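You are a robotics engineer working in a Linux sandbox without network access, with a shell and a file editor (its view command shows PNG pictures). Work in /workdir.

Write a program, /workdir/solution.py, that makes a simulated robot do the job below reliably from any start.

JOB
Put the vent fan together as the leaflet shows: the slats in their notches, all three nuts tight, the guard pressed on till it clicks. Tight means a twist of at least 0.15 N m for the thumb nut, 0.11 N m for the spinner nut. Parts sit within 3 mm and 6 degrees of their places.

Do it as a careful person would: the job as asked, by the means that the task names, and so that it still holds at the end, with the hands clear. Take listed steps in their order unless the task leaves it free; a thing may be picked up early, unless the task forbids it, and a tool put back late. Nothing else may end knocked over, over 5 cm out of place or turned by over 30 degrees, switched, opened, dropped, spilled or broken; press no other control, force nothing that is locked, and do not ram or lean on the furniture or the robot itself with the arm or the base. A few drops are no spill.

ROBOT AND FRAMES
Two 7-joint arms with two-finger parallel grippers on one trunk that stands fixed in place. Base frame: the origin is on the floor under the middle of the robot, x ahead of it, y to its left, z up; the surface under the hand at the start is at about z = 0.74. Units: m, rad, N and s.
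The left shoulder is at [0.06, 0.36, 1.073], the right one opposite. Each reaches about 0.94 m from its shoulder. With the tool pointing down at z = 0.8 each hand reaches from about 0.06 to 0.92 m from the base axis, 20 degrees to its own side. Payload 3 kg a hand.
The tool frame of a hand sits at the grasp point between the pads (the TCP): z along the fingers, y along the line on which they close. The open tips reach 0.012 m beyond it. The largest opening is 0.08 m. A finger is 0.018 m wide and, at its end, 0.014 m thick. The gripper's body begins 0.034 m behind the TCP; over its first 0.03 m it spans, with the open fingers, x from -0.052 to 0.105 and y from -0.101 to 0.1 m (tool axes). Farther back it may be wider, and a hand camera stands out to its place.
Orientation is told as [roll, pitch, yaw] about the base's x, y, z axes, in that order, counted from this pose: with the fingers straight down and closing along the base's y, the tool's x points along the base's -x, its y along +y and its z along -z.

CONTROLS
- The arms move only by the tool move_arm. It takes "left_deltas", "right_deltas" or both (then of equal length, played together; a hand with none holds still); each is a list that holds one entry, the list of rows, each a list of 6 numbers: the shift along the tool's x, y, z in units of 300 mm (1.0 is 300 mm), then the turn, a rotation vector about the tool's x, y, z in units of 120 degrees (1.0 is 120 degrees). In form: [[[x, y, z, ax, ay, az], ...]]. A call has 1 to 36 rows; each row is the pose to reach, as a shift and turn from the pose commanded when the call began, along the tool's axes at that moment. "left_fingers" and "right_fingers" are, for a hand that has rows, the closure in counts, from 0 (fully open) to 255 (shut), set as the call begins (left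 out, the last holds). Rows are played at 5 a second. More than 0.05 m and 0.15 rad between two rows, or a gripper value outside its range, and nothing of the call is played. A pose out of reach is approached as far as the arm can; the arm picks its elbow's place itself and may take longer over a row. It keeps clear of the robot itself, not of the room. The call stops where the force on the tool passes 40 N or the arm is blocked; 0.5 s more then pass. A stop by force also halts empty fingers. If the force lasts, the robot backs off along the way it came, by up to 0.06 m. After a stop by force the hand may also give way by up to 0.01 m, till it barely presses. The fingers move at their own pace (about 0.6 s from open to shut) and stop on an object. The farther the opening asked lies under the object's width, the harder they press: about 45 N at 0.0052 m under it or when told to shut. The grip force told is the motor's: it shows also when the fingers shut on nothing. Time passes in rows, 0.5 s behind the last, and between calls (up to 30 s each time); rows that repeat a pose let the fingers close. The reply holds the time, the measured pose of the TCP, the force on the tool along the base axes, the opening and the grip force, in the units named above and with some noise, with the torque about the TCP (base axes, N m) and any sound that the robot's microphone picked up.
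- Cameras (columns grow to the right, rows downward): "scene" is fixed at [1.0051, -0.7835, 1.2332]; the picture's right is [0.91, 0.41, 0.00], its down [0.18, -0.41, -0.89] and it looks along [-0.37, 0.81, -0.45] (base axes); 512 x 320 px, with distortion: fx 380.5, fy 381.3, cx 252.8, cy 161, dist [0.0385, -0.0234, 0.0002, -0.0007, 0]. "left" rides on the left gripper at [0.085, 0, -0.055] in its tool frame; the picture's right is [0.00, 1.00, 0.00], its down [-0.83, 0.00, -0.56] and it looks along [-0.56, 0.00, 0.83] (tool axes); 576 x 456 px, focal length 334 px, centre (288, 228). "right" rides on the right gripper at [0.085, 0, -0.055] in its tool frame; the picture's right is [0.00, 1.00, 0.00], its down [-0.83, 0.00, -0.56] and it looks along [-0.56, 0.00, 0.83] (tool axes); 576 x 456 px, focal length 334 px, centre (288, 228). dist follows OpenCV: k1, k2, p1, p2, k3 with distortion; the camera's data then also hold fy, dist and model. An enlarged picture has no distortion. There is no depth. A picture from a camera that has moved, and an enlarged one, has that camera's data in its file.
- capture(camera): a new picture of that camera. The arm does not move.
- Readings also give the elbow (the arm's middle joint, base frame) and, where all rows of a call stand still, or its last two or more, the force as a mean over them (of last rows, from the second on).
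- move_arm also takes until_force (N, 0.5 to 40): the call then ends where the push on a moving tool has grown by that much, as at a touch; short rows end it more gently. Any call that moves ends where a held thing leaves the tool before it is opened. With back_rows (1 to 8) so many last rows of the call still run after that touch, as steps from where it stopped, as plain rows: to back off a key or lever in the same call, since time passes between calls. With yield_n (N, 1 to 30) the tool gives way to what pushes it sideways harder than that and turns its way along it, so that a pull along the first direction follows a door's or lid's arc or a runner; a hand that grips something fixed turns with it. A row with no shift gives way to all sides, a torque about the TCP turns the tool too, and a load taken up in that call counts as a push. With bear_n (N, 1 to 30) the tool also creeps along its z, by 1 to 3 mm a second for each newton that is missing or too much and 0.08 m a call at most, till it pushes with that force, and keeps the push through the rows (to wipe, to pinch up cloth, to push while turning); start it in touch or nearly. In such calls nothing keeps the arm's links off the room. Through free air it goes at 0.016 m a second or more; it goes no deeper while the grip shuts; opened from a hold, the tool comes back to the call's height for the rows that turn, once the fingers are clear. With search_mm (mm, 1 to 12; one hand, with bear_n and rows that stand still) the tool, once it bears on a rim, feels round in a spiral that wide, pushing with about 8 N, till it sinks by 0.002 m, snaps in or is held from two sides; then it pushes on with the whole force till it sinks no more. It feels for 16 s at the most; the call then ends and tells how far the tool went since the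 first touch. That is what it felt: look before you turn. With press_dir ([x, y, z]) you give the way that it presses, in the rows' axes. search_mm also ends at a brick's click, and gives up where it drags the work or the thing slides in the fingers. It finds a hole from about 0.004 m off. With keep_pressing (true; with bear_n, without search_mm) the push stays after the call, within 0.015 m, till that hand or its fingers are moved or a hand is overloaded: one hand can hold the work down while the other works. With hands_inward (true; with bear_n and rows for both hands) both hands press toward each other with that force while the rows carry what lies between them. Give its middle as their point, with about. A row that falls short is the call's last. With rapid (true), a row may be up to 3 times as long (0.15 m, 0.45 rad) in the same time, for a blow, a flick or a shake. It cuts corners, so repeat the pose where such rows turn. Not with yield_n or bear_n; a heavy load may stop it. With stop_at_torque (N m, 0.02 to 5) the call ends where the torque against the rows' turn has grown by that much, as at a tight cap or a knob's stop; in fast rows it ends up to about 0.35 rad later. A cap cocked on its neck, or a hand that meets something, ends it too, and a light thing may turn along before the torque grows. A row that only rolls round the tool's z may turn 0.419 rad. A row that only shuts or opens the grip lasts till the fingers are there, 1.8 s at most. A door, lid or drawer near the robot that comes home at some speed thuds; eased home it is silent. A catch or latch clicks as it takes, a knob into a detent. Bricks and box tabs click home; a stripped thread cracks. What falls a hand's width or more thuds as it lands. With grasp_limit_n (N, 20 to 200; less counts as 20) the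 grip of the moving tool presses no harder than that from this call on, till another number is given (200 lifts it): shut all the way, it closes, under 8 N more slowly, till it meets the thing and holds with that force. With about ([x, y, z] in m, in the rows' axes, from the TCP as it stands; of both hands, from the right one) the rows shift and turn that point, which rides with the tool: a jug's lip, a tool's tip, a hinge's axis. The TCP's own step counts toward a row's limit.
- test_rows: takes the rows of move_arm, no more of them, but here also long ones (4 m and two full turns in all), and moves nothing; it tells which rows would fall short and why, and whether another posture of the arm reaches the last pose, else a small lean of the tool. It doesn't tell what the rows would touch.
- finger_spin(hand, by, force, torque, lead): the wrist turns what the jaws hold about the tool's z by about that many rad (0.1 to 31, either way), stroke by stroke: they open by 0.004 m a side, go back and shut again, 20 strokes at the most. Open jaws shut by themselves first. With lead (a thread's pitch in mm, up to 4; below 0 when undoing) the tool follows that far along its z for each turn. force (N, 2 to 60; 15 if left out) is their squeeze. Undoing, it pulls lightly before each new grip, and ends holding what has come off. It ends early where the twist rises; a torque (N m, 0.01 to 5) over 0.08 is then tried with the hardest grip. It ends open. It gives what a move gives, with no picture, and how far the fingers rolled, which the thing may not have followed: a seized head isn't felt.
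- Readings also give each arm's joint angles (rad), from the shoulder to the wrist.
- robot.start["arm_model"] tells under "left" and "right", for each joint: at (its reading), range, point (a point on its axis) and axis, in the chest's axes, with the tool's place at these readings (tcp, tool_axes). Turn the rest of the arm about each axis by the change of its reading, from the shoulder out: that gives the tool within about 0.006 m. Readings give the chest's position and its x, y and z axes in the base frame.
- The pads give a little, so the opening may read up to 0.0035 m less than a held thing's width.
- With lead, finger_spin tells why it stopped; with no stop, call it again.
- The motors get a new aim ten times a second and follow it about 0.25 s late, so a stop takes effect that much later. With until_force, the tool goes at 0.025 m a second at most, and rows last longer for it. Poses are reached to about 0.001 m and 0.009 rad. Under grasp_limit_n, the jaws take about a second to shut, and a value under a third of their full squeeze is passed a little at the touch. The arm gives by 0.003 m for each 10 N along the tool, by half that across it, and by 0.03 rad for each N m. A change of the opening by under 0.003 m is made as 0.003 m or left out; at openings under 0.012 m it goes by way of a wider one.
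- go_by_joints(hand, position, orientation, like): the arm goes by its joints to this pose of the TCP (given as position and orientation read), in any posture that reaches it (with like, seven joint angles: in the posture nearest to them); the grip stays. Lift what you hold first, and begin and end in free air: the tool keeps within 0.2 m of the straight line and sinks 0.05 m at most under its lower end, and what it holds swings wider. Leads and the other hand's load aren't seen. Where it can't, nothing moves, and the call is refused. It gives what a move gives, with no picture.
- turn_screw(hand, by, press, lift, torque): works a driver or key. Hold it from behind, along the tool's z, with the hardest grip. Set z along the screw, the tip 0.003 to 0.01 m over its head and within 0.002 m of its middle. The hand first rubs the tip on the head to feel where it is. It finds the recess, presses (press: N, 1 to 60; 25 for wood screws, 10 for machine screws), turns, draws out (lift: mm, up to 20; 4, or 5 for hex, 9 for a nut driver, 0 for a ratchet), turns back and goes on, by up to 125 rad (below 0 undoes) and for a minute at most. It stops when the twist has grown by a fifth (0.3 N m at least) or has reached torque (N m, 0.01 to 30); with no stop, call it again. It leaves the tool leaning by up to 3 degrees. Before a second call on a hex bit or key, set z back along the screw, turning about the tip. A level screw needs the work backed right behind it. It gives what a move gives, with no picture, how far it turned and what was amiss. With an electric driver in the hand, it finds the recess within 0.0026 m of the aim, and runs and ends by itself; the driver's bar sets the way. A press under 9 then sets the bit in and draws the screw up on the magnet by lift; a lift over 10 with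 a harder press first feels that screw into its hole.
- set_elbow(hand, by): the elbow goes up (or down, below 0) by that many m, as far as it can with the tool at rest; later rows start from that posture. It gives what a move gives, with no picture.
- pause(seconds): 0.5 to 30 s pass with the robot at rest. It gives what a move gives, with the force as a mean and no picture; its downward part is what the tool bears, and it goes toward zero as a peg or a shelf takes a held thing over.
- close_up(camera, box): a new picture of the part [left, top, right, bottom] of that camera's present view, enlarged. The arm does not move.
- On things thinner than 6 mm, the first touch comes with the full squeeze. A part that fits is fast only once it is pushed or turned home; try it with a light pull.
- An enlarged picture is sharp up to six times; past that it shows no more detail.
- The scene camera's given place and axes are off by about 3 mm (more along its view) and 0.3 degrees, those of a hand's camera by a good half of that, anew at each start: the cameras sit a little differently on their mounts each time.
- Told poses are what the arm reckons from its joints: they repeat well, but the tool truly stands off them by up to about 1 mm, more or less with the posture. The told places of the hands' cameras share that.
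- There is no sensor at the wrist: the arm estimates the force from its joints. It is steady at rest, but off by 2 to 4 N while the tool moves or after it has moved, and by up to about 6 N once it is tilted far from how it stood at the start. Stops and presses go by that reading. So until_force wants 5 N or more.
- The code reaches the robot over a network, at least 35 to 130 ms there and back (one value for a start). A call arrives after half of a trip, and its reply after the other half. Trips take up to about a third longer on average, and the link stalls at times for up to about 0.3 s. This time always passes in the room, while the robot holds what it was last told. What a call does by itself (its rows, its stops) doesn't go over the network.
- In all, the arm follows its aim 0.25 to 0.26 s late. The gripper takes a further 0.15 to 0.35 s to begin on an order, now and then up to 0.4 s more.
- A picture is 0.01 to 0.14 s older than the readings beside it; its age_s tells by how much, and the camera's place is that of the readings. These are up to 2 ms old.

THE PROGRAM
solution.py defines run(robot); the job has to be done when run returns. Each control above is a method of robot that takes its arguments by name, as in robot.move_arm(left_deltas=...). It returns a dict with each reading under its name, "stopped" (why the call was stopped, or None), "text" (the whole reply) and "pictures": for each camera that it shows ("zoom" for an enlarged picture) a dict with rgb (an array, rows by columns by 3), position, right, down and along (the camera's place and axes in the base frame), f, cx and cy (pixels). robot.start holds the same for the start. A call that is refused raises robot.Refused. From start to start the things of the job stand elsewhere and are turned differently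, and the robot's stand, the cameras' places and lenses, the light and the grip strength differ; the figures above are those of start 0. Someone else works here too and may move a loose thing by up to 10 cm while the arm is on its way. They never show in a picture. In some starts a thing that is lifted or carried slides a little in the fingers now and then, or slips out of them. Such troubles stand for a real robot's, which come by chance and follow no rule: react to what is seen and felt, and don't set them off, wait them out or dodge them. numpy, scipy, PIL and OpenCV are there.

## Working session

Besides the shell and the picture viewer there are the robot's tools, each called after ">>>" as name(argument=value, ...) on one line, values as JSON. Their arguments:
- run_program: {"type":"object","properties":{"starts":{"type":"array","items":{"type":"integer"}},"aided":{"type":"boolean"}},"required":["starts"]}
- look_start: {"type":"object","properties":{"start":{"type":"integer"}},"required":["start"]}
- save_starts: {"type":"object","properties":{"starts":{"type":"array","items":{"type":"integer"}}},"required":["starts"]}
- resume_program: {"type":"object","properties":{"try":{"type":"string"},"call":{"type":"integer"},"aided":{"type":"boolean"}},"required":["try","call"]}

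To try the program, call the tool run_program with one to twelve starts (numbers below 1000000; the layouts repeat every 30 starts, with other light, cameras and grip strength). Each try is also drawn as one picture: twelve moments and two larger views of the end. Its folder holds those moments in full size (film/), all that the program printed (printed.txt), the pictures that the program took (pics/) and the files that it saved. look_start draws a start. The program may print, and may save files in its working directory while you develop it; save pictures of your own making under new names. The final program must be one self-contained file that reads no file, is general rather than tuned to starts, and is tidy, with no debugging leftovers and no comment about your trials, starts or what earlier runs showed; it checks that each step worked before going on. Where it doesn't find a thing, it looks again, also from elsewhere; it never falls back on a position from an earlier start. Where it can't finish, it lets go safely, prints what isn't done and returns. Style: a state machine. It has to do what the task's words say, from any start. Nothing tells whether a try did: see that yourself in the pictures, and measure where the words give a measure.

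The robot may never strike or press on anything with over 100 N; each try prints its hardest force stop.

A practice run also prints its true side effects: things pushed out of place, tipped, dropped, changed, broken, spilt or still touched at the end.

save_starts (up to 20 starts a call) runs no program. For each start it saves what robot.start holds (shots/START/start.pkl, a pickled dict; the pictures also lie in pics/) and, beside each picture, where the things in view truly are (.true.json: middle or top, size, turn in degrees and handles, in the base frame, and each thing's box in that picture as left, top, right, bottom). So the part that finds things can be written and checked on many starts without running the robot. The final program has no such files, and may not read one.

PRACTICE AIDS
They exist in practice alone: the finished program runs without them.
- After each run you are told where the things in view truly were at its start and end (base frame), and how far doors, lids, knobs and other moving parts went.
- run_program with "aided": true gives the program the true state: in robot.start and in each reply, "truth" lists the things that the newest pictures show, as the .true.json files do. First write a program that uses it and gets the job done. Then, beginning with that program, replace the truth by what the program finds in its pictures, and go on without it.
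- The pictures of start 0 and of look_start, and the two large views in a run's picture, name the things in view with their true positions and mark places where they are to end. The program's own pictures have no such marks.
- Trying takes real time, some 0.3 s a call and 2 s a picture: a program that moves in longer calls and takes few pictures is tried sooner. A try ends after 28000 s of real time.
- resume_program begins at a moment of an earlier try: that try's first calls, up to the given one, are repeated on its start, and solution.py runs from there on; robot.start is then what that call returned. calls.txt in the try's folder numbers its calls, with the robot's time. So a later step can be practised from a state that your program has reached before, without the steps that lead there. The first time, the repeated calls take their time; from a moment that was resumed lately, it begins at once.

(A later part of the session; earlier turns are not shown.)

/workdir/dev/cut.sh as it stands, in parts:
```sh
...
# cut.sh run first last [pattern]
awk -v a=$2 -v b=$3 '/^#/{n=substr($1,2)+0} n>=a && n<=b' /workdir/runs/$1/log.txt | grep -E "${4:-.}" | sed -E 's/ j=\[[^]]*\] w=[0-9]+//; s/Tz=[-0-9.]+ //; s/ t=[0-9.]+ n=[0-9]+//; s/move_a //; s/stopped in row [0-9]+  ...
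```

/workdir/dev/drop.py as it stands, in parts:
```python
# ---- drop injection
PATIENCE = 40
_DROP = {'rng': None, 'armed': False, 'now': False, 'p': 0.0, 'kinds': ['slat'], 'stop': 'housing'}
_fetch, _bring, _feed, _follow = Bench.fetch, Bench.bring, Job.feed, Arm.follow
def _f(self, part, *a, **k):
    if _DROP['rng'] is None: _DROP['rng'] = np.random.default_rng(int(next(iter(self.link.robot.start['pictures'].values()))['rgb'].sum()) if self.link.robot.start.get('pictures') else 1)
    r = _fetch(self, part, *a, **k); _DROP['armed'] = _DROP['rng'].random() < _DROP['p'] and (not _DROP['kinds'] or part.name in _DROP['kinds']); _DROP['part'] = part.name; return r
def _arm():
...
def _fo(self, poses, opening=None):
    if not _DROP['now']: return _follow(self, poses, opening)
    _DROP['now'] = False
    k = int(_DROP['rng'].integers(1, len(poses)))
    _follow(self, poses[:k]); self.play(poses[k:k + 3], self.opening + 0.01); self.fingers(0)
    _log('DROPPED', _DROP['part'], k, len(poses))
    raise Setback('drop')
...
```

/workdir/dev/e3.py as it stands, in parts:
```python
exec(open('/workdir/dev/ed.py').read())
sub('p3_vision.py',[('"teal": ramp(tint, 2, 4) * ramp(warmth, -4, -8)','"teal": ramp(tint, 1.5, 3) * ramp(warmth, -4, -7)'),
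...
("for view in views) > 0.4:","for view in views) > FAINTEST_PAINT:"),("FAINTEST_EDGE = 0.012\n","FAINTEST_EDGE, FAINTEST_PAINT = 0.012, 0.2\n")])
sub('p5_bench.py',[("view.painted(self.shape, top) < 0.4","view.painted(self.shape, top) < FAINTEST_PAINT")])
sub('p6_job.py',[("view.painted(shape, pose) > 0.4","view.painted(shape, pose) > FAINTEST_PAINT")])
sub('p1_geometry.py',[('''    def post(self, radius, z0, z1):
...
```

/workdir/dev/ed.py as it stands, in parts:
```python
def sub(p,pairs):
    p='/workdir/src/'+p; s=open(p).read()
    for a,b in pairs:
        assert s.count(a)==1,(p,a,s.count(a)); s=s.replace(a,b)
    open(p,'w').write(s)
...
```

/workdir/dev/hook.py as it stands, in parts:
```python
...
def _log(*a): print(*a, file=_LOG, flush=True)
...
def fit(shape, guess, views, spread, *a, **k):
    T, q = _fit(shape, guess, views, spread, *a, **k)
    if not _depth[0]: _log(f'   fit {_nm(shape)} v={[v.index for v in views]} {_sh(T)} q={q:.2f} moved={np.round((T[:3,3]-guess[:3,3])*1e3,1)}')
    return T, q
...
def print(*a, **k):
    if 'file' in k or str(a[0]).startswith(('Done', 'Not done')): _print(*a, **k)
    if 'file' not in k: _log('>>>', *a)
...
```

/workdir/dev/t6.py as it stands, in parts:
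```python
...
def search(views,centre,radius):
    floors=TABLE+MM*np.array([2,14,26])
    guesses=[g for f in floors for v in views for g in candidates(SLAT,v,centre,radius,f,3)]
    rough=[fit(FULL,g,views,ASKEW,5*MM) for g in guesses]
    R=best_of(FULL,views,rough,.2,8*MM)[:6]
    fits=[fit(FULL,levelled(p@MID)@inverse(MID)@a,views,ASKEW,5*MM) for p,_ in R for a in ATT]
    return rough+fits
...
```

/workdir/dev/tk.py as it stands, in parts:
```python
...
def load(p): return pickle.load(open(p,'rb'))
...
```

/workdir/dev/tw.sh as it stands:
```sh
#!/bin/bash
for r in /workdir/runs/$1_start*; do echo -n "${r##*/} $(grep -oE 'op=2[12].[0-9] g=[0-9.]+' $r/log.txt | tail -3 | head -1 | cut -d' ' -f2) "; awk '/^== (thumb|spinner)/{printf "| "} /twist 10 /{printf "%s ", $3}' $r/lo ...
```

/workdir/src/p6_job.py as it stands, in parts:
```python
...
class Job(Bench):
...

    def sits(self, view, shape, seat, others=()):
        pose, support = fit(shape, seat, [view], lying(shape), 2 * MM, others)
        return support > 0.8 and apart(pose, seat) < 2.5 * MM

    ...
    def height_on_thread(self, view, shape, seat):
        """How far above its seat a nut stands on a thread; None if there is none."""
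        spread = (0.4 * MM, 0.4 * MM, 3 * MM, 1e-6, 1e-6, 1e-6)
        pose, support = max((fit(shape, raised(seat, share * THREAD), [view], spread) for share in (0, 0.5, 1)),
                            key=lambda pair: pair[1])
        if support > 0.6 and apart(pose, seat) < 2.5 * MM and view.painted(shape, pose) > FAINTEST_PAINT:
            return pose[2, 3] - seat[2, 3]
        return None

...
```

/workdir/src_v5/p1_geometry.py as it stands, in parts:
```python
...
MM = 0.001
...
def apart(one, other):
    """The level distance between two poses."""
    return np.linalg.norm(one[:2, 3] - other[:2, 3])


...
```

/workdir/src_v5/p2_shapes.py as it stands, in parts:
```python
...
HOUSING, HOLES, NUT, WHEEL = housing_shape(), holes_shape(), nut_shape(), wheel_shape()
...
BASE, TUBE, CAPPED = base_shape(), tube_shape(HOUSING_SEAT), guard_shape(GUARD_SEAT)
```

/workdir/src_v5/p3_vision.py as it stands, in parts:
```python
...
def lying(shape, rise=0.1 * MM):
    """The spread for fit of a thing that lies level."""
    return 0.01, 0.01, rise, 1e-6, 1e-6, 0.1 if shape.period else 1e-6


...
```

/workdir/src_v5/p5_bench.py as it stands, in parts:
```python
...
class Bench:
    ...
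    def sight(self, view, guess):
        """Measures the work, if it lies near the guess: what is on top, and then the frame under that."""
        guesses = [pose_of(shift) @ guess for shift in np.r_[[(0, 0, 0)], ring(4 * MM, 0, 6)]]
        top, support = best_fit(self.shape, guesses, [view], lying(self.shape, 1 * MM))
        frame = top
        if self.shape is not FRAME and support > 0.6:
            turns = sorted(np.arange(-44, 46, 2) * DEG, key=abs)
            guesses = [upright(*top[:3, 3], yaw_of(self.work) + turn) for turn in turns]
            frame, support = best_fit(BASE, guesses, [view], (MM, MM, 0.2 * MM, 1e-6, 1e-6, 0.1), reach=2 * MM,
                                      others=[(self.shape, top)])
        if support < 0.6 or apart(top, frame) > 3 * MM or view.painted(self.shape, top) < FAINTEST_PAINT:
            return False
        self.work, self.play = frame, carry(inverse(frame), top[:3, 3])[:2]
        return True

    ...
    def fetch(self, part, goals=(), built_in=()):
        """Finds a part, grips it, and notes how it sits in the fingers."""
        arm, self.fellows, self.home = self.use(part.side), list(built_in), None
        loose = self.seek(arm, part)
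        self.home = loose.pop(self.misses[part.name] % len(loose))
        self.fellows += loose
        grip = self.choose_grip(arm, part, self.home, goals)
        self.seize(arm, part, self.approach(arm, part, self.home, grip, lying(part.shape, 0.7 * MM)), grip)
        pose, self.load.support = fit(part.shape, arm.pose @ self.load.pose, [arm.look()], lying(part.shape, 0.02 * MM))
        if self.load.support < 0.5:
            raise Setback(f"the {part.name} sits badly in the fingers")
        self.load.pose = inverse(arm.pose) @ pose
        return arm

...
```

>>> run_program(starts=[94,95,17,20])

```text
start 94: the program ran to its end; ended at 1033 s after 708 calls; force stops 0; side effects: none; picture: runs/042_start94/film.png
truly, at the start (base frame, m): louvre frame middle [0.592, -0.058, 0.755], turned 102.0 degrees; louvre slat middle [0.662, 0.115, 0.749], turned 178.0 degrees; louvre slat middle [0.664, 0.17, 0.749], turned 178.0 degrees; louvre slat middle [0.666, 0.225, 0.749], turned 178.0 degrees; louvre slat middle [0.668, 0.28, 0.749], turned 178.0 degrees; motor housing middle [0.532, -0.378, 0.78], turned 92.0 degrees; fan wheel middle [0.519, 0.271, 0.755], turned 88.0 degrees; thumb nut middle [0.668, -0.447, 0.752], turned 92.0 degrees; thumb nut middle [0.665, -0.378, 0.752], turned 92.0 degrees; spinner nut middle [0.662, -0.303, 0.753], turned 92.0 degrees; finger guard middle [0.515, 0.143, 0.765], turned 88.0 degrees; slat tray middle [0.597, 0.2, 0.747], turned 88.0 degrees; fan leaflet middle [0.318, -0.09, 0.873], turned 91.0 degrees; fan housing tray middle [0.58, -0.376, 0.747], turned 92.0 degrees
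truly, at the end (base frame, m): louvre frame middle [0.548, -0.086, 0.755], turned -141.0 degrees; louvre slat middle [0.521, -0.054, 0.751], turned -141.0 degrees; louvre slat middle [0.539, -0.076, 0.751], turned -141.0 degrees; louvre slat middle [0.557, -0.098, 0.751], turned -141.0 degrees; louvre slat middle [0.574, -0.12, 0.751], turned -141.0 degrees; motor housing middle [0.548, -0.086, 0.792], turned -141.0 degrees; fan wheel middle [0.548, -0.086, 0.807], turned 23.0 degrees; thumb nut middle [0.538, -0.179, 0.768], turned 92.0 degrees; thumb nut middle [0.558, 0.007, 0.768], turned -85.0 degrees; spinner nut middle [0.548, -0.086, 0.827], turned 174.0 degrees; finger guard middle [0.548, -0.086, 0.835], turned 88.0 degrees; fan housing tray middle [0.58, -0.376, 0.747], turned 92.0 degrees; slat tray middle [0.597, 0.2, 0.747], turned 88.0 degrees; fan leaflet middle [0.318, -0.09, 0.873], turned 91.0 degrees
Done.

start 95: the program ran to its end; ended at 1077 s after 757 calls; force stops 0; side effects: none; picture: runs/042_start95/film.png
truly, at the start (base frame, m): louvre frame middle [0.646, 0.097, 0.755], turned 94.0 degrees; louvre slat middle [0.733, 0.261, 0.749], turned -176.0 degrees; louvre slat middle [0.729, 0.316, 0.749], turned -176.0 degrees; louvre slat middle [0.725, 0.371, 0.749], turned -176.0 degrees; louvre slat middle [0.721, 0.425, 0.749], turned -176.0 degrees; motor housing middle [0.582, -0.199, 0.78], turned 90.0 degrees; fan wheel middle [0.575, 0.4, 0.755], turned 94.0 degrees; thumb nut middle [0.716, -0.274, 0.752], turned 90.0 degrees; thumb nut middle [0.715, -0.204, 0.752], turned 90.0 degrees; spinner nut middle [0.715, -0.129, 0.753], turned 90.0 degrees; finger guard middle [0.584, 0.273, 0.765],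 turned 94.0 degrees; fan leaflet middle [0.374, 0.038, 0.873], turned 90.0 degrees; slat tray middle [0.66, 0.338, 0.747], turned 94.0 degrees; fan housing tray middle [0.63, -0.199, 0.747], turned 90.0 degrees
truly, at the end (base frame, m): louvre frame middle [0.611, 0.063, 0.755], turned -179.0 degrees; louvre slat middle [0.61, 0.104, 0.751], turned -178.0 degrees; louvre slat middle [0.61, 0.076, 0.751], turned -178.0 degrees; louvre slat middle [0.611, 0.048, 0.751], turned -178.0 degrees; louvre slat middle [0.612, 0.02, 0.751], turned -178.0 degrees; motor housing middle [0.612, 0.062, 0.792], turned -179.0 degrees; fan wheel middle [0.612, 0.062, 0.807], turned 53.0 degrees; thumb nut middle [0.547, -0.005, 0.768], turned -17.0 degrees; thumb nut middle [0.675, 0.13, 0.768], turned -130.0 degrees; spinner nut middle [0.612, 0.062, 0.827], turned 130.0 degrees; finger guard middle [0.612, 0.062, 0.835], turned 95.0 degrees; slat tray middle [0.66, 0.338, 0.747], turned 94.0 degrees; fan housing tray middle [0.63, -0.199, 0.747], turned 90.0 degrees
Done.

start 17: the program ran to its end; ended at 1063 s after 739 calls; force stops 0; side effects: none; picture: runs/042_start17/film.png
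truly, at the start (base frame, m): louvre frame middle [0.61, -0.08, 0.755], turned 90.0 degrees; louvre slat middle [0.658, 0.102, 0.749], turned 180.0 degrees; louvre slat middle [0.658, 0.157, 0.749], turned 180.0 degrees; louvre slat middle [0.658, 0.212, 0.749], turned 180.0 degrees; louvre slat middle [0.658, 0.267, 0.749], turned 180.0 degrees; motor housing middle [0.537, -0.35, 0.78], turned 92.0 degrees; fan wheel middle [0.51, 0.253, 0.755], turned 90.0 degrees; thumb nut middle [0.672, -0.421, 0.752], turned 92.0 degrees; thumb nut middle [0.67, -0.351, 0.752], turned 92.0 degrees; spinner nut middle [0.668, -0.276, 0.753], turned 92.0 degrees; finger guard middle [0.51, 0.125, 0.765], turned 90.0 degrees; slat tray middle [0.59, 0.185, 0.747], turned 90.0 degrees; fan housing tray middle [0.585, -0.349, 0.747], turned 92.0 degrees; fan leaflet middle [0.32, -0.08, 0.873], turned 90.0 degrees
truly, at the end (base frame, m): louvre frame middle [0.552, -0.082, 0.755], turned -151.0 degrees; louvre slat middle [0.532, -0.046, 0.751], turned -151.0 degrees; louvre slat middle [0.546, -0.071, 0.751], turned -151.0 degrees; louvre slat middle [0.559, -0.095, 0.751], turned -151.0 degrees; louvre slat middle [0.573, -0.12, 0.751], turned -151.0 degrees; motor housing middle [0.553, -0.081, 0.792], turned -151.0 degrees; fan wheel middle [0.553, -0.081, 0.807], turned 80.0 degrees; thumb nut middle [0.527, -0.172, 0.768], turned 79.0 degrees; thumb nut middle [0.578, 0.008, 0.768], turned -96.0 degrees; spinner nut middle [0.553, -0.081, 0.827], turned 159.0 degrees; finger guard middle [0.553, -0.081, 0.835], turned 90.0 degrees; fan housing tray middle [0.585, -0.349, 0.747], turned 92.0 degrees; slat tray middle [0.59, 0.185, 0.747], turned 90.0 degrees; fan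 leaflet middle [0.32, -0.08, 0.873], turned 90.0 degrees
Done.

start 20: the program ran to its end; ended at 1020 s after 725 calls; force stops 0; side effects: none; picture: runs/042_start20/film.png
truly, at the start (base frame, m): louvre frame middle [0.637, -0.078, 0.755], turned 87.0 degrees; louvre slat middle [0.777, 0.109, 0.749], turned -178.0 degrees; louvre slat middle [0.775, 0.164, 0.749], turned -178.0 degrees; louvre slat middle [0.772, 0.219, 0.749], turned -178.0 degrees; louvre slat middle [0.77, 0.274, 0.749], turned -178.0 degrees; motor housing middle [0.634, -0.351, 0.78], turned 90.0 degrees; fan wheel middle [0.623, 0.253, 0.755], turned 92.0 degrees; thumb nut middle [0.768, -0.425, 0.752], turned 90.0 degrees; thumb nut middle [0.767, -0.355, 0.752], turned 90.0 degrees; spinner nut middle [0.767, -0.28, 0.753], turned 90.0 degrees; finger guard middle [0.628, 0.125, 0.765], turned 92.0 degrees; fan housing tray middle [0.682, -0.351, 0.747], turned 90.0 degrees; fan leaflet middle [0.414, -0.061, 0.873], turned 92.0 degrees; slat tray middle [0.706, 0.189, 0.747], turned 92.0 degrees
truly, at the end (base frame, m): louvre frame middle [0.653, -0.083, 0.755], turned -159.0 degrees; louvre slat middle [0.639, -0.044, 0.751], turned -159.0 degrees; louvre slat middle [0.658, -0.097, 0.751], turned -159.0 degrees; louvre slat middle [0.648, -0.07, 0.751], turned -159.0 degrees; louvre slat middle [0.668, -0.123, 0.751], turned -159.0 degrees; motor housing middle [0.654, -0.082, 0.792], turned -159.0 degrees; fan wheel middle [0.654, -0.082, 0.807], turned 69.0 degrees; thumb nut middle [0.615, -0.168, 0.768], turned 75.0 degrees; thumb nut middle [0.692, 0.002, 0.768], turned -111.0 degrees; spinner nut middle [0.654, -0.082, 0.827], turned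 148.0 degrees; finger guard middle [0.654, -0.082, 0.835], turned 93.0 degrees; fan housing tray middle [0.682, -0.351, 0.747], turned 90.0 degrees; slat tray middle [0.706, 0.189, 0.747], turned 92.0 degrees; fan leaflet middle [0.414, -0.061, 0.873], turned 92.0 degrees
Done.
```

```bash
cd /workdir && python dev/dig.py 042; dev/tw.sh 042
```

```text
042_start17 slats: slat has slid in fingers | Done.
042_start20 slats: slat has moved | Done.
042_start94 wheel: fan wheel has moved | Done.
042_start95 thumb_nut: thumb nut has moved | wheel: fan wheel sits badly in fingers | Done.
042_start17 g=35.9 | 0.06 0.15 0.15 0.31 0.31 | | 0.05 0.16 0.21 0.13 0.20 0.05 0.39 0.23 | 0.06 0.11 0.19 0.14 0.28 
042_start20 g=32.0 | 0.16 0.05 0.12 0.19 0.31 0.41 | | -0.12 0.22 0.37 0.35 | 0.10 0.10 0.14 0.18 0.21 
042_start94 g=30.3 | -0.05 0.08 0.09 0.19 0.33 0.27 | | 0.11 0.12 0.17 0.54 0.37 | 0.09 0.26 0.18 
042_start95 g=32.5 | 0.08 0.21 0.20 0.33 0.32 | | | -0.09 0.10 0.16 0.34 0.22 0.25 | 0.06 0.13 0.15 0.12 0.13 0.24 0.10 0.25 
```

```bash
cd /workdir && n=$(grep -n "sits badly" runs/042_start95/log.txt | cut -d: -f1); sed -n "$((n-24)),$((n+34))p" runs/042_start95/log.txt | sed -E 's/ j=\[[^]]*\] w=[0-9]+//; s/ t=[0-9.]+//; s/move_a //; s/Tz=[-0-9.]+ //' | cut -c1-190
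```

```text
#573 PIC 67 {'camera': 'left'}
   fit TUBE v=[67] 608.1 63.2 738.9 -0.0 -0.0 133.0 q=1.00 moved=[-1.   0.2 -1.2]
   fit BASE v=[67] 606.9 62.9 739.0 -0.0 -0.0 132.7 q=0.95 moved=[-1.1 -0.4  0.1]
   fit WHEEL v=[67] 609.5 62.7 795.0 -0.0 -0.0 132.7 q=0.40 moved=[ 1.5 -0.5  0. ]
#574 L n=10  p=[607.1, 340.7, 1029.6] o=[0.0, 0.0, 0.0] F=[0.1, -1.1, -2.2] op=25.7 g=0.1 
#575 PIC 68 {'camera': 'left'}
   find WHEEL v=68
   find WHEEL v=68
#576 L n=6  p=[582.5, 201.1, 1030.1] o=[0.1, 0.0, 0.0] F=[-1.7, 0.9, -0.9] op=25.7 g=0.1 
#577 PIC 69 {'camera': 'left'}
   find WHEEL v=69 [574.1 400.8 744.0 0.0 -0.0 -0.0 q=0.93]
   find WHEEL v=69 [575.0 403.3 740.0 0.0 -0.0 -0.0 q=0.96]
#578 L n=8 {'left_fingers': 121} p=[574.3, 400.4, 888.1] o=[0.0, 0.0, 0.0] F=[0.8, 0.1, -1.3] op=41.8 g=0.0 
#579 PIC 70 {'camera': 'left'}
   fit WHEEL v=[70] 573.9 399.7 744.0 0.0 -0.0 -0.0 q=1.00 moved=[-0.2 -1.1  0. ]
#580 L n=26 {'until_force': 7} p=[574.0, 399.5, 788.3] o=[0.0, 0.0, 0.0] F=[-1.4, -0.5, -0.4] op=41.8 g=0.1 
#581 PIC 71 {'camera': 'left'}
   fit WHEEL v=[71] 575.0 399.8 744.0 -0.0 0.0 -0.0 q=0.82 moved=[ 1.1  0.1 -0. ]
   fit WHEEL v=[70, 71] 573.5 399.8 745.1 0.0 0.0 0.0 q=0.85 moved=[-0.4  0.   1.1]
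#582 L n=2  p=[573.5, 399.9, 789.5] o=[0.0, 0.0, 0.0] F=[-1.1, -0.4, -1.1] op=41.8 g=0.0 
#583 L n=5 {'until_force': 7} p=[573.7, 399.7, 771.7] o=[0.0, 0.0, 0.0] F=[-1.0, 0.4, -1.3] op=41.8 g=0.0 
#584 L n=1 {'left_fingers': 255} p=[573.7, 399.6, 771.8] o=[0.0, 0.0, 0.0] F=[-1.1, 0.4, -1.4] op=30.8 g=32.0 
#585 PIC 72 {'camera': 'left'}
   fit WHEEL v=[72] 573.6 399.6 745.1 -0.0 0.0 -0.0 q=0.47 moved=[ 0.1 -0.  -0. ]
>>> wheel: the fan wheel sits badly in the fingers
== recover
#586 L n=1 {'left_fingers': 255} p=[573.7, 399.6, 771.8] o=[0.0, 0.0, 0.0] F=[-1.0, 0.4, -1.3] op=30.8 g=32.1 
#587 L n=7  p=[574.3, 400.1, 790.8] o=[0.0, 0.0, 0.0] F=[0.2, 0.6, -0.3] op=30.8 g=32.1 
#588 L n=7 {'until_force': 7} p=[574.5, 400.7, 772.0] o=[0.0, 0.0, 0.0] F=[0.1, 0.2, -0.7] op=30.8 g=31.9 ["stopped in row 7 (left hand): the force on the tool changed by as much as was aske
#589 L n=1  p=[574.6, 400.6, 772.0] o=[0.0, 0.0, 0.0] F=[0.0, 0.4, -0.5] op=30.8 g=31.7 
#590 L n=1 {'left_fingers': 121} p=[574.6, 400.6, 772.0] o=[0.0, 0.0, 0.0] F=[0.1, 0.2, -0.9] op=41.8 g=0.0 
#591 L n=7  p=[574.2, 400.8, 889.9] o=[0.0, 0.0, 0.0] F=[-0.1, 0.5, -1.7] op=41.8 g=0.0 
== wheel
#592 L n=12  p=[556.9, 62.8, 980.0] o=[0.1, 0.0, 0.0] F=[0.4, 0.6, 0.2] op=41.8 g=0.1 
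#593 PIC 73 {'camera': 'left'}
   fit TUBE v=[73] 608.3 63.0 739.1 -0.0 -0.0 132.7 q=0.99 moved=[1.3 0.1 0.1]
   fit BASE v=[73] 607.2 62.6 739.2 -0.0 -0.0 132.8 q=0.93 moved=[-1.1 -0.4  0.1]
   fit WHEEL v=[73] 609.8 62.8 795.2 -0.0 -0.0 132.8 q=0.48 moved=[ 1.5 -0.1 -0. ]
#594 L n=10  p=[606.7, 340.5, 1029.2] o=[0.0, 0.0, 0.0] F=[-0.5, -1.6, -1.5] op=41.8 g=0.1 
#595 PIC 74 {'camera': 'left'}
   find WHEEL v=74
   find WHEEL v=74
#596 L n=6  p=[582.5, 201.2, 1030.3] o=[0.1, 0.0, 0.0] F=[-0.1, 0.0, -1.4] op=41.8 g=0.0 
#597 PIC 75 {'camera': 'left'}
   find WHEEL v=75 [575.0 402.2 744.0 0.0 -0.0 -0.0 q=0.99]
   find WHEEL v=75 [575.9 404.7 740.0 0.0 -0.0 -0.0 q=0.90]
#598 L n=9 {'left_fingers': 121} p=[574.7, 402.7, 887.7] o=[0.0, 0.0, 0.0] F=[-0.8, 0.3, -1.0] op=41.8 g=0.1 
#599 PIC 76 {'camera': 'left'}
   fit WHEEL v=[76] 575.0 401.1 744.0 0.0 -0.0 -0.0 q=0.91 moved=[-0.  -1.1  0. ]
#600 L n=25 {'until_force': 7} p=[574.4, 400.8, 787.4] o=[0.0, 0.1, 0.0] F=[0.0, -0.2, 0.0] op=41.8 g=0.0 
#601 PIC 77 {'camera': 'left'}
   fit WHEEL v=[77] 575.9 401.0 744.1 0.0 -0.0 -0.0 q=0.84 moved=[ 0.9 -0.1  0.1]
   fit WHEEL v=[76, 77] 574.6 401.0 744.9 0.0 -0.0 -0.0 q=0.86 moved=[-0.3 -0.1  0.9]
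#602 L n=2  p=[574.9, 401.0, 789.0] o=[0.0, 0.0, 0.0] F=[-0.1, -0.3, -1.2] op=41.8 g=0.0 
#603 L n=5 {'until_force': 7} p=[575.0, 400.3, 771.8] o=[0.0, 0.0, 0.0] F=[-0.3, -0.9, 0.2] op=41.8 g=0.1 
#604 L n=1 {'left_fingers': 255} p=[574.9, 400.2, 771.3] o=[0.0, 0.0, 0.0] F=[-0.7, -0.9, -0.1] op=31.0 g=32.1 
#605 PIC 78 {'camera': 'left'}
   fit WHEEL v=[78] 575.0 400.2 744.9 -0.0 0.0 -0.0 q=0.68 moved=[ 0.4  0.  -0. ]
#606 L n=21  p=[600.5, 138.6, 863.8] o=[0.0, 0.0, 0.0] F=[-0.2, -1.4, -2.5] op=31.0 g=32.2 
```

```bash
cd /workdir && cat dev/lib.py | head -40
```

```text
import sys,glob,pickle,json,os
for _f in sorted(glob.glob('/workdir/src/p[123]*.py')): exec(compile(open(_f).read(),_f,'exec'))
sys.path.insert(0,'/workdir/dev'); import tk
def loadv(path,h,mount=None):
    p=pickle.load(open(path,'rb'))
    if 'last' in p: place,op=p['last'][h+'_position'],p['last'][h+'_opening']
    else:
        told=np.c_[p['right'],p['down'],p['along']]; place=p['position']-told@MOUNT[:3,:3].T@MOUNT[:3,3]; op=0.08
    return View(p,place,op,MOUNT if mount is None else mount)
def overlay(v,items,k=2,crop=True,others=()):
    im=cv2.resize(v.rgb,None,fx=k,fy=k,interpolation=cv2.INTER_CUBIC); allp=[]
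    for shape,pose in items:
        e=v.edges(shape,pose,0.4*MM,others)
        if e is None: continue
        px=(v.project(e['points'])[0]+0.5)*k-0.5; allp.append(px)
        ok=e['found']&(np.abs(e['offset'])<np.maximum(0.35*MM*e['scale'],0.8))
        for q,o in zip(px,ok): cv2.circle(im,(int(q[0]*16),int(q[1]*16)),14,(0,255,0) if o else (255,0,0),-1,cv2.LINE_AA,4)
    if crop and allp:
        a=np.vstack(allp);lo=np.maximum(a.min(0)-25,0).astype(int);hi=(a.max(0)+25).astype(int); im=im[lo[1]:hi[1],lo[0]:hi[0]]
    return im
def sheet(ims,f,cols=3,w=520,h=None):
    h=h or int(w*0.8); out=[]
    for i in ims:
        s=min(w/i.shape[1],h/i.shape[0]); out.append(cv2.resize(i,None,fx=s,fy=s,interpolation=cv2.INTER_AREA if s<1 else cv2.INTER_CUBIC))
    tk.save(out,f,cols)
def show(T): return np.round(np.r_[T[:3,3]*1000,Rotation.from_matrix(T[:3,:3]).as_euler('xyz',degrees=True)],2)
def bundle(items,views,mount=None,free=(2e-3,2e-3,1e-6,4e-3,4e-3,4e-3),spread=(.01,.01,.003,1e-6,1e-6,.1)):
    """items: [shape,pose]; one camera mount for all views"""
    mount=MOUNT.copy() if mount is None else mount.copy(); m0=mount.copy(); n=len(items); p0=[it[1].copy() for it in items]
    for span in np.r_[np.geomspace(4*MM,.4*MM,10),[.4*MM]*4]:
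        H=np.diag(1/np.square(np.r_[free,np.tile(spread,n)]))
        err=[np.r_[a[:3,3]-b[:3,3],Rotation.from_matrix(a[:3,:3]@b[:3,:3].T).as_rotvec()] for a,b in [(m0,mount)]+[(a,it[1]) for a,it in zip(p0,items)]]
        g=H@np.concatenate(err); res=[]
        for v in views:
            v.camera=v.hand@mount
            for i,(sh,T) in enumerate(items):
                e=v.edges(sh,T,span)
                if e is None: continue
                J=np.zeros((len(e['offset']),6+6*n))
                J[:,6+6*i:12+6*i]=np.c_[e['gain'],np.cross(e['points']-T[:3,3],e['gain'])]
```

```bash
cd /workdir && cat > dev/margins.py <<'EOF'
import re,glob,sys,collections,numpy as np
D=collections.defaultdict(list)
for f in sorted(sum((glob.glob(f'/workdir/runs/{r}_start*/log.txt') for r in sys.argv[1:]),[])):
    L=open(f).read().split('\n'); state=''; lastmove=''; groups=[]; tag=f.split('/')[-2]
    for l in L:
        if l.startswith('== '): state=l[3:]
        elif l.startswith('#') and 'PIC' in l:
            g=re.search(r' g=(\S+)',lastmove); z=re.search(r'p=\[.*?, .*?, (.*?)\]',lastmove)
            kind=('grip' if 'fingers\': 255' in lastmove else 'held') if g and float(g[1])>10 else ('high' if z and float(z[1])>970 else 'near' if 'until' in lastmove else 'far')
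            groups.append((state,kind,collections.defaultdict(list)))
        elif l.startswith('#'): lastmove=l
        elif l.startswith('   fit') and groups:
            m=re.match(r'   fit (\w+) v=(\[.*?\]) .* q=(\S+)',l)
            if ',' not in m[2]: groups[-1][2][m[1]].append(float(m[3]))
    for state,kind,G in groups:
        for sh,q in G.items():
            if sh=='SLAT' and kind=='high': D[sh,kind,''].extend((x,tag) for x in q)
            else: D[sh,kind,state if sh in('WHEEL','SPINNER','NUT','HOUSING','BASE') and kind in('high','held') else ''].append((max(q),tag))
for k in sorted(D):
    q=np.array([x for x,_ in D[k]])
    print(f'{" ".join(k):28s} n={len(q):3d}', ' '.join(f'{c:3d}' for c in np.histogram(q,[0,.3,.4,.5,.55,.6,.65,.7,.75,.8,.85,.9,1.01])[0]))
print(' '*34,' '.join(f'{x:>3}' for x in '0 .3 .4 .5 .55 .6 .65 .7 .75 .8 .85 .9'.split()))
EOF
python dev/margins.py 036 039 042
```

```text
BASE far                     n= 20   0   0   0   0   0   0   0   0   0   0   1  19
BASE held guard              n= 20   0   0   0   0   0   0   0   0   0   0   1  19
BASE high block              n= 40   0   0   0   0   0   0   0   0   2   5  11  22
BASE high finish             n= 21   0   0   1   0   0   0   2   2   8   7   1   0
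BASE high guard              n= 20   0   0   0   0   0   0   0   0   1   0   8  11
BASE high housing            n= 20   0   0   0   0   0   0   0   0   1   0   7  12
BASE high spinner            n= 40   0   0   0   0   0   1   0   0   0   5  10  24
BASE high thumb_nut          n= 61   0   0   0   0   0   0   0   0   0   4  13  44
BASE high wheel              n= 42   0   0   0   0   0   0   0   0   0   3  17  22
CAPPED high                  n= 21   0   0   0   0   0   0   0   0   0   0   7  14
FRAME far                    n= 20   0   0   0   0   0   0   0   0   0   0   0  20
FRAME held                   n= 80   0   0   0   0   0   0   0   0   1   6   4  69
FRAME high                   n=232   0   0   0   0   0   0   0   0   0   0   0 232
GUARD far                    n= 20   0   0   0   0   0   0   0   0   0   5  12   3
GUARD grip                   n= 20   0   0   0   0   0   0   0   0   0   6  11   3
GUARD held                   n= 20   0   0   0   0   0   0   0   0   6  10   4   0
GUARD near                   n= 20   0   0   0   0   0   0   0   0   0   6  13   1
HOLES high                   n= 23   0   1   0   1   2   2   1   0   0   0   3  13
HOUSING far                  n= 23   0   0   0   0   0   0   0   0   0   0   8  15
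HOUSING grip                 n= 23   0   0   0   0   0   0   0   1   2   8   6   6
HOUSING held housing         n= 23   0   0   0   0   0   0   0   0   0   0   3  20
HOUSING held spinner         n= 20   0   0   0   0   0   0   1   1   2   6   6   4
HOUSING held wheel           n= 20   0   0   0   0   0   0   1   0   4   7   8   0
HOUSING high housing         n= 20   0   0   0   0   0   0   0   0   0   0   0  20
HOUSING near                 n= 23   0   0   0   0   0   0   0   0   0   1   2  20
NUT far                      n= 41   0   0   0   0   0   0   0   0   1  10   7  23
NUT grip                     n= 40   0   0   0   0   0   0   0   0   2   9  15  14
NUT held thumb_nut           n= 80   0   0   0   0   0   0   0   0   0   0   3  77
NUT high block               n= 40   0   0   0   0   0   0   0   0   0   1   5  34
NUT high thumb_nut           n= 41  23  18   0   0   0   0   0   0   0   0   0   0
NUT near                     n= 41   1   0   0   0   0   0   0   0   2   4  10  24
PADS high                    n= 40   0   0   0   0   0   0   0   0   0   0   0  40
SLAT far                     n= 88   0   0   0   0   0   0   0   0   2   2   3  81
SLAT grip                    n= 81   0   0   0   0   0   1   6   5  14  23  14  18
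SLAT held                    n= 81   0   0   0   0   0   0   0   0   1  22  26  32
SLAT high                    n=516   8  48  63  48  25  20   7   0   0   0   8 289
SLAT near                    n= 88   6   0   0   0   0   0   2  11  17  24  13  15
SPINNER far                  n= 20   0   0   0   0   0   0   0   0   1   4  13   2
SPINNER grip                 n= 20   0   0   0   0   0   0   0   0   0   0   0  20
SPINNER held spinner         n= 20   0   0   0   0   0   0   0   0   0   0   2  18
SPINNER high spinner         n= 40  12   8   0   0   0   0   0   1   3   7   9   0
SPINNER near                 n= 20   0   0   0   0   0   0   0   0   0   0   3  17
TUBE far                     n= 20   0   0   0   0   0   0   0   0   1   3   4  12
TUBE high                    n=223   0   0   0   0   0   0   0   0   0   0   0 223
WHEEL far                    n= 22   0   0   0   0   0   0   0   0   0   0   1  21
WHEEL grip                   n= 21   0   0   1   0   0   1   2   0   2   2   3  10
WHEEL held wheel             n= 20   0   0   0   0   0   0   0   0   0   1  14   5
WHEEL high wheel             n= 42   1   2  18   1   0   0   0   0   0   3   6  11
WHEEL near                   n= 22   0   0   1   0   0   0   0   0   0   6   7   8
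                                     0  .3  .4  .5 .55  .6 .65  .7 .75  .8 .85  .9
```

```bash
cd /workdir && for f in runs/0{36,39,42}_*/log.txt; do grep "fit HOLES" $f | grep -oE 'q=\S+' | tr -d 'q=' | paste - - | tr '\t\n' '/ '; done; echo; n=$(grep -n "wheel has moved" runs/042_start94/log.txt | cut -d: -f1); sed -n "$((n-12)),$((n+24))p" runs/042_start94/log.txt | grep -E "fit WH|find|>>>" | cut -c1-150
```

```text
0.00/0.92 0.00/0.96 0.85/0.00 1.00/0.00 0.64/0.00 0.56/0.00 0.66/0.00 1.00/0.00 1.00/0.00 1.00/0.00 0.98/0.00 0.92/0.00 0.31/0.00 0.87/0.00 0.90/0.00 0.85/0.00 0.64/0.00 0.52/0.00 0.00/1.00 1.00/0.00 1.00/0.00 0.98/0.00 0.56/0.00 
   fit WHEEL v=[63] 549.9 -84.7 794.9 -0.0 0.0 134.7 q=0.52 moved=[ 1.5 -0.1  0. ]
   find WHEEL v=64 [518.5 271.2 744.0 0.0 -0.0 0.0 q=1.00]
   find WHEEL v=64 [519.2 272.1 740.0 0.0 -0.0 -0.0 q=1.00]
   fit WHEEL v=[65] 519.2 270.9 744.0 0.0 0.0 0.0 q=0.98 moved=[ 0.7 -0.4 -0. ]
   fit WHEEL v=[66] 519.2 271.3 744.2 0.0 -0.0 -0.0 q=0.47 moved=[0.  0.4 0.2]
>>> wheel: the fan wheel has moved
   fit WHEEL v=[67] 549.9 -84.7 795.1 -0.0 0.0 134.7 q=0.47 moved=[ 1.6 -0.2  0. ]
   find WHEEL v=68 [543.4 254.2 744.0 -0.0 0.0 -0.0 q=0.96]
   find WHEEL v=68 [544.4 254.8 740.0 0.0 -0.0 -0.0 q=0.96]
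   fit WHEEL v=[69] 544.3 253.6 744.0 0.0 0.0 -0.0 q=0.90 moved=[ 1.  -0.6  0. ]
   fit WHEEL v=[70] 544.2 253.4 744.7 0.0 0.0 0.0 q=0.84 moved=[-0.2 -0.3  0.7]
   fit WHEEL v=[69, 70] 544.2 253.3 744.8 0.0 0.0 0.0 q=0.87 moved=[-0.2 -0.3  0.7]
   fit WHEEL v=[71] 544.5 253.3 744.8 0.1 -0.1 -0.2 q=0.91 moved=[ 0.   0.2 -0. ]
```

```bash
cd /workdir && python - <<'EOF'
exec(open('dev/ed.py').read())
sub('p5_bench.py', [("others=[(self.shape, top)])", "others=[(TUBE, top), (self.shape, top)])"),
                    ("if self.load.support < 0.5:", "if self.load.support < 0.35:")])
sub('p6_job.py', [("""    def sits(self, view, shape, seat, others=()):
        pose, support = fit(shape, seat, [view], lying(shape), 2 * MM, others)
        return support > 0.8 and""", """    def sits(self, view, shape, seat, others=()):
        pose, support = fit(shape, seat, [view], lying(shape), 2 * MM, others)
        return support > (0.68 if shape is WHEEL else 0.78) and"""),
                  ("if support > 0.6 and apart(pose, seat)", "if support > 0.55 and apart(pose, seat)")])
s=open('dev/drop.py').read()
s=s.replace("'p': 0.0, 'kinds': ['slat'], 'stop': 'housing'}","'p': 1.0, 'kinds': ['housing'], 'stop': 'thumb_nut', 'left': 1}")
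s=s.replace("_DROP['armed'] = _DROP['rng'].random() < _DROP['p'] and","_DROP['armed'] = _DROP.get(part.name, 0) < _DROP['left'] and _DROP['rng'].random() < _DROP['p'] and")
s=s.replace("    _log('DROPPED'","    _DROP[_DROP['part']] = _DROP.get(_DROP['part'], 0) + 1\n    _log('DROPPED'")
s=s.replace("PATIENCE = 40\n","")
open('dev/drop.py','w').write(s)
EOF
grep -h -B1 -A3 "housing has slid\|housing: the right arm" runs/0{30,31,36,39}_*/log.txt | grep -E "fit HOUSING|>>>" | cut -c1-170 | head -20; grep -l "left the tool\|held thing" runs/*/log.txt | tr '\n' ' '; ./build.sh dev dev/drop.py
```

```text
>>> housing: the right arm was stopped: stopped in row 4 (right hand): the held thing left the tool; the commanded pose is now the measured one
   fit HOUSING v=[47] 546.2 11.7 766.3 -0.2 0.3 135.0 q=0.48 moved=[ 0.1 -0.   0.1]
>>> housing: the housing has slid in the fingers
   fit HOUSING v=[43] 657.0 -43.5 766.8 0.3 -0.6 -44.9 q=0.36 moved=[0.4 0.2 0.2]
>>> housing: the housing has slid in the fingers
   fit HOUSING v=[43] 546.3 -84.2 766.8 -0.6 0.6 -44.0 q=0.59 moved=[-0.7  0.7  0.7]
>>> housing: the housing has slid in the fingers
runs/020_start2/log.txt runs/021_start3/log.txt runs/026_start2/log.txt runs/028_start2/log.txt runs/028_start7/log.txt runs/028_start8/log.txt runs/030_start33/log.txt runs/030_start35/log.txt runs/031_start60/log.txt 1653 solution.py
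```

>>> run_program(starts=[120,121,122,123,124,125], aided=true)

```text
start 120: the program ran to its end; ended at 308 s after 173 calls; force stops 0; side effects: none; picture: runs/043_start120/film.png
truly, at the start (base frame, m): louvre frame middle [0.644, -0.014, 0.755], turned 90.0 degrees; louvre slat middle [0.711, 0.174, 0.749], turned -178.0 degrees; louvre slat middle [0.71, 0.229, 0.749], turned -178.0 degrees; louvre slat middle [0.708, 0.284, 0.749], turned -178.0 degrees; louvre slat middle [0.707, 0.339, 0.749], turned -178.0 degrees; motor housing middle [0.592, -0.295, 0.78], turned 90.0 degrees; fan wheel middle [0.559, 0.321, 0.755], turned 92.0 degrees; thumb nut middle [0.725, -0.37, 0.752], turned 90.0 degrees; thumb nut middle [0.725, -0.3, 0.752], turned 90.0 degrees; spinner nut middle [0.725, -0.225, 0.753], turned 90.0 degrees; finger guard middle [0.563, 0.193, 0.765], turned 92.0 degrees; slat tray middle [0.641, 0.255, 0.747], turned 92.0 degrees; fan leaflet middle [0.372, -0.037, 0.873], turned 89.0 degrees; fan housing tray middle [0.64, -0.295, 0.747], turned 90.0 degrees
truly, at the end (base frame, m): louvre frame middle [0.605, -0.027, 0.755], turned 45.0 degrees; louvre slat middle [0.634, -0.056, 0.751], turned 45.0 degrees; louvre slat middle [0.614, -0.036, 0.751], turned 45.0 degrees; louvre slat middle [0.594, -0.016, 0.751], turned 45.0 degrees; louvre slat middle [0.574, 0.003, 0.751], turned 45.0 degrees; motor housing middle [0.606, -0.027, 0.792], turned 45.0 degrees; fan wheel middle [0.559, 0.321, 0.755], turned 92.0 degrees; thumb nut middle [0.725, -0.37, 0.752], turned 90.0 degrees; thumb nut middle [0.725, -0.3, 0.752], turned 90.0 degrees; spinner nut middle [0.725, -0.225, 0.753], turned 90.0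 degrees; finger guard middle [0.563, 0.193, 0.765], turned 92.0 degrees; fan leaflet middle [0.372, -0.037, 0.873], turned 89.0 degrees; slat tray middle [0.641, 0.255, 0.747], turned 92.0 degrees; fan housing tray middle [0.64, -0.295, 0.747], turned 90.0 degrees
Done: stop

start 121: the program ran to its end; ended at 268 s after 157 calls; force stops 0; side effects: none; picture: runs/043_start121/film.png
truly, at the start (base frame, m): louvre frame middle [0.667, 0.037, 0.755], turned 96.0 degrees; louvre slat middle [0.758, 0.202, 0.749], turned 180.0 degrees; louvre slat middle [0.758, 0.257, 0.749], turned 180.0 degrees; louvre slat middle [0.758, 0.312, 0.749], turned 180.0 degrees; louvre slat middle [0.758, 0.367, 0.749], turned 180.0 degrees; motor housing middle [0.642, -0.245, 0.78], turned 90.0 degrees; fan wheel middle [0.61, 0.353, 0.755], turned 90.0 degrees; thumb nut middle [0.775, -0.32, 0.752], turned 90.0 degrees; thumb nut middle [0.775, -0.25, 0.752], turned 90.0 degrees; spinner nut middle [0.775, -0.175, 0.753], turned 90.0 degrees; finger guard middle [0.61, 0.225, 0.765], turned 90.0 degrees; fan leaflet middle [0.428, 0.026, 0.873], turned 90.0 degrees; slat tray middle [0.69, 0.285, 0.747], turned 90.0 degrees
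truly, at the end (base frame, m): louvre frame middle [0.662, 0.018, 0.755], turned 46.0 degrees; louvre slat middle [0.691, -0.011, 0.751], turned 46.0 degrees; louvre slat middle [0.672, 0.009, 0.751], turned 46.0 degrees; louvre slat middle [0.652, 0.029, 0.751], turned 46.0 degrees; louvre slat middle [0.632, 0.048, 0.751], turned 46.0 degrees; motor housing middle [0.663, 0.018, 0.792], turned 46.0 degrees; fan wheel middle [0.61, 0.353, 0.755], turned 90.0 degrees; thumb nut middle [0.775, -0.32, 0.752], turned 90.0 degrees; thumb nut middle [0.775, -0.25, 0.752], turned 90.0 degrees; spinner nut middle [0.775, -0.175, 0.753], turned 90.0 degrees; finger guard middle [0.61, 0.225, 0.765], turned 90.0 degrees; fan leaflet middle [0.428, 0.026, 0.873], turned 90.0 degrees; slat tray middle [0.69, 0.285, 0.747], turned 90.0 degrees; fan housing tray middle [0.69, -0.245, 0.747], turned 90.0 degrees
Done: stop

start 122: the program ran to its end; ended at 337 s after 182 calls; force stops 0; side effects: none; picture: runs/043_start122/film.png
truly, at the start (base frame, m): louvre frame middle [0.61, 0.02, 0.755], turned 90.0 degrees; louvre slat middle [0.657, 0.194, 0.749], turned 175.0 degrees; louvre slat middle [0.661, 0.249, 0.749], turned 175.0 degrees; louvre slat middle [0.666, 0.304, 0.749], turned 175.0 degrees; louvre slat middle [0.67, 0.359, 0.749], turned 175.0 degrees; motor housing middle [0.542, -0.245, 0.78], turned 90.0 degrees; fan wheel middle [0.522, 0.357, 0.755], turned 85.0 degrees; thumb nut middle [0.675, -0.32, 0.752], turned 90.0 degrees; thumb nut middle [0.675, -0.25, 0.752], turned 90.0 degrees; spinner nut middle [0.675, -0.175, 0.753], turned 90.0 degrees; finger guard middle [0.511, 0.229, 0.765], turned 85.0 degrees; fan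 leaflet middle [0.309, -0.007, 0.873], turned 90.0 degrees; slat tray middle [0.596, 0.282, 0.747], turned 85.0 degrees; fan housing tray middle [0.59, -0.245, 0.747], turned 90.0 degrees
truly, at the end (base frame, m): louvre frame middle [0.544, 0.015, 0.755], turned 44.0 degrees; louvre slat middle [0.572, -0.016, 0.751], turned 44.0 degrees; louvre slat middle [0.553, 0.004, 0.751], turned 44.0 degrees; louvre slat middle [0.534, 0.026, 0.751], turned 44.0 degrees; louvre slat middle [0.515, 0.046, 0.751], turned 44.0 degrees; motor housing middle [0.545, 0.015, 0.792], turned 44.0 degrees; fan wheel middle [0.522, 0.357, 0.755], turned 85.0 degrees; thumb nut middle [0.675, -0.32, 0.752], turned 90.0 degrees; thumb nut middle [0.675, -0.25, 0.752], turned 90.0 degrees; spinner nut middle [0.675, -0.175, 0.753], turned 90.0 degrees; finger guard middle [0.511, 0.229, 0.765], turned 85.0 degrees; fan leaflet middle [0.309, -0.007, 0.873], turned 90.0 degrees; slat tray middle [0.596, 0.282, 0.747], turned 85.0 degrees; fan housing tray middle [0.59, -0.245, 0.747], turned 90.0 degrees
Done: stop

start 123: the program ran to its end; ended at 358 s after 198 calls; force stops 0; side effects: none; picture: runs/043_start123/film.png
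truly, at the start (base frame, m): louvre frame middle [0.536, -0.001, 0.755], turned -5.0 degrees; louvre slat middle [0.664, 0.211, 0.749], turned 178.0 degrees; louvre slat middle [0.666, 0.266, 0.749], turned 178.0 degrees; louvre slat middle [0.667, 0.321, 0.749], turned 178.0 degrees; louvre slat middle [0.669, 0.376, 0.749], turned 178.0 degrees; motor housing middle [0.533, -0.255, 0.78], turned 93.0 degrees; fan wheel middle [0.52, 0.365, 0.755], turned 88.0 degrees; thumb nut middle [0.669, -0.323, 0.752], turned 93.0 degrees; thumb nut middle [0.666, -0.253, 0.752], turned 93.0 degrees; spinner nut middle [0.662, -0.178, 0.753], turned 93.0 degrees; finger guard middle [0.517, 0.237, 0.765], turned 88.0 degrees; fan leaflet middle [0.315, 0.056, 0.873], turned 90.0 degrees; slat tray middle [0.598, 0.295, 0.747], turned 88.0 degrees; fan housing tray middle [0.581, -0.253, 0.747], turned 93.0 degrees
truly, at the end (base frame, m): louvre frame middle [0.55, 0.03, 0.755], turned 44.0 degrees; louvre slat middle [0.578, 0.0, 0.751], turned 44.0 degrees; louvre slat middle [0.559, 0.02, 0.751], turned 44.0 degrees; louvre slat middle [0.54, 0.041, 0.751], turned 44.0 degrees; louvre slat middle [0.521, 0.062, 0.751], turned 44.0 degrees; motor housing middle [0.551, 0.03, 0.792], turned 44.0 degrees; fan wheel middle [0.52, 0.365, 0.755], turned 88.0 degrees; thumb nut middle [0.669, -0.323, 0.752], turned 93.0 degrees; thumb nut middle [0.665, -0.253, 0.752], turned 93.0 degrees; spinner nut middle [0.662, -0.178, 0.753], turned 93.0 degrees; finger guard middle [0.517, 0.237, 0.765], turned 88.0 degrees; fan leaflet middle [0.315, 0.056, 0.873], turned 90.0 degrees; slat tray middle [0.598, 0.295, 0.747], turned 88.0 degrees; fan housing tray middle [0.58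, -0.252, 0.747], turned 93.0 degrees
Done: stop

start 124: the program ran to its end; ended at 492 s after 239 calls; force stops 1, the hardest at 40 N; side effects: none; picture: runs/043_start124/film.png
truly, at the start (base frame, m): louvre frame middle [0.592, -0.058, 0.755], turned 102.0 degrees; louvre slat middle [0.662, 0.115, 0.749], turned 178.0 degrees; louvre slat middle [0.664, 0.17, 0.749], turned 178.0 degrees; louvre slat middle [0.666, 0.225, 0.749], turned 178.0 degrees; louvre slat middle [0.668, 0.28, 0.749], turned 178.0 degrees; motor housing middle [0.532, -0.378, 0.78], turned 92.0 degrees; fan wheel middle [0.519, 0.271, 0.755], turned 88.0 degrees; thumb nut middle [0.668, -0.447, 0.752], turned 92.0 degrees; thumb nut middle [0.665, -0.378, 0.752], turned 92.0 degrees; spinner nut middle [0.662, -0.303, 0.753], turned 92.0 degrees; finger guard middle [0.515, 0.143, 0.765], turned 88.0 degrees; slat tray middle [0.597, 0.2, 0.747], turned 88.0 degrees; fan housing tray middle [0.58, -0.376, 0.747], turned 92.0 degrees; fan leaflet middle [0.318, -0.09, 0.873], turned 91.0 degrees
truly, at the end (base frame, m): louvre frame middle [0.547, -0.081, 0.755], turned 45.0 degrees; louvre slat middle [0.576, -0.111, 0.751], turned 45.0 degrees; louvre slat middle [0.557, -0.091, 0.751], turned 45.0 degrees; louvre slat middle [0.537, -0.071, 0.751], turned 45.0 degrees; louvre slat middle [0.518, -0.051, 0.751], turned 45.0 degrees; motor housing middle [0.549, -0.081, 0.792], turned 45.0 degrees; fan wheel middle [0.519, 0.271, 0.755], turned 88.0 degrees; thumb nut middle [0.668, -0.447, 0.752], turned 92.0 degrees; thumb nut middle [0.665, -0.377, 0.752], turned 92.0 degrees; spinner nut middle [0.665, -0.301, 0.753], turned 89.0 degrees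; finger guard middle [0.515, 0.143, 0.765], turned 88.0 degrees; fan leaflet middle [0.318, -0.09, 0.873], turned 91.0 degrees; slat tray middle [0.597, 0.2, 0.747], turned 88.0 degrees; fan housing tray middle [0.58, -0.376, 0.747], turned 92.0 degrees
Done: stop

start 125: the program ran to its end; ended at 274 s after 157 calls; force stops 0; side effects: none; picture: runs/043_start125/film.png
truly, at the start (base frame, m): louvre frame middle [0.646, 0.097, 0.755], turned 94.0 degrees; louvre slat middle [0.733, 0.261, 0.749], turned -176.0 degrees; louvre slat middle [0.729, 0.316, 0.749], turned -176.0 degrees; louvre slat middle [0.725, 0.371, 0.749], turned -176.0 degrees; louvre slat middle [0.721, 0.425, 0.749], turned -176.0 degrees; motor housing middle [0.582, -0.199, 0.78], turned 90.0 degrees; fan wheel middle [0.575, 0.4, 0.755], turned 94.0 degrees; thumb nut middle [0.716, -0.274, 0.752], turned 90.0 degrees; thumb nut middle [0.715, -0.204, 0.752], turned 90.0 degrees; spinner nut middle [0.715, -0.129, 0.753], turned 90.0 degrees; finger guard middle [0.584, 0.273, 0.765], turned 94.0 degrees; slat tray middle [0.66, 0.338, 0.747], turned 94.0 degrees; fan housing tray middle [0.63, -0.199, 0.747], turned 90.0 degrees; fan leaflet middle [0.374, 0.038, 0.873], turned 90.0 degrees
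truly, at the end (base frame, m): louvre frame middle [0.606, 0.064, 0.755], turned 45.0 degrees; louvre slat middle [0.635, 0.034, 0.751], turned 45.0 degrees; louvre slat middle [0.616, 0.054, 0.751], turned 45.0 degrees; louvre slat middle [0.596, 0.073, 0.751], turned 45.0 degrees; louvre slat middle [0.576, 0.094, 0.751], turned 45.0 degrees; motor housing middle [0.606, 0.064, 0.792], turned 45.0 degrees; fan wheel middle [0.575, 0.4, 0.755], turned 94.0 degrees; thumb nut middle [0.716, -0.274, 0.752], turned 90.0 degrees; thumb nut middle [0.715, -0.204, 0.752], turned 90.0 degrees; spinner nut middle [0.715, -0.129, 0.753], turned 90.0 degrees; finger guard middle [0.584, 0.273, 0.765], turned 94.0 degrees; fan leaflet middle [0.374, 0.038, 0.873], turned 90.0 degrees; slat tray middle [0.66, 0.338, 0.747], turned 94.0 degrees; fan housing tray middle [0.63, -0.199, 0.747], turned 90.0 degrees
Done: stop
```

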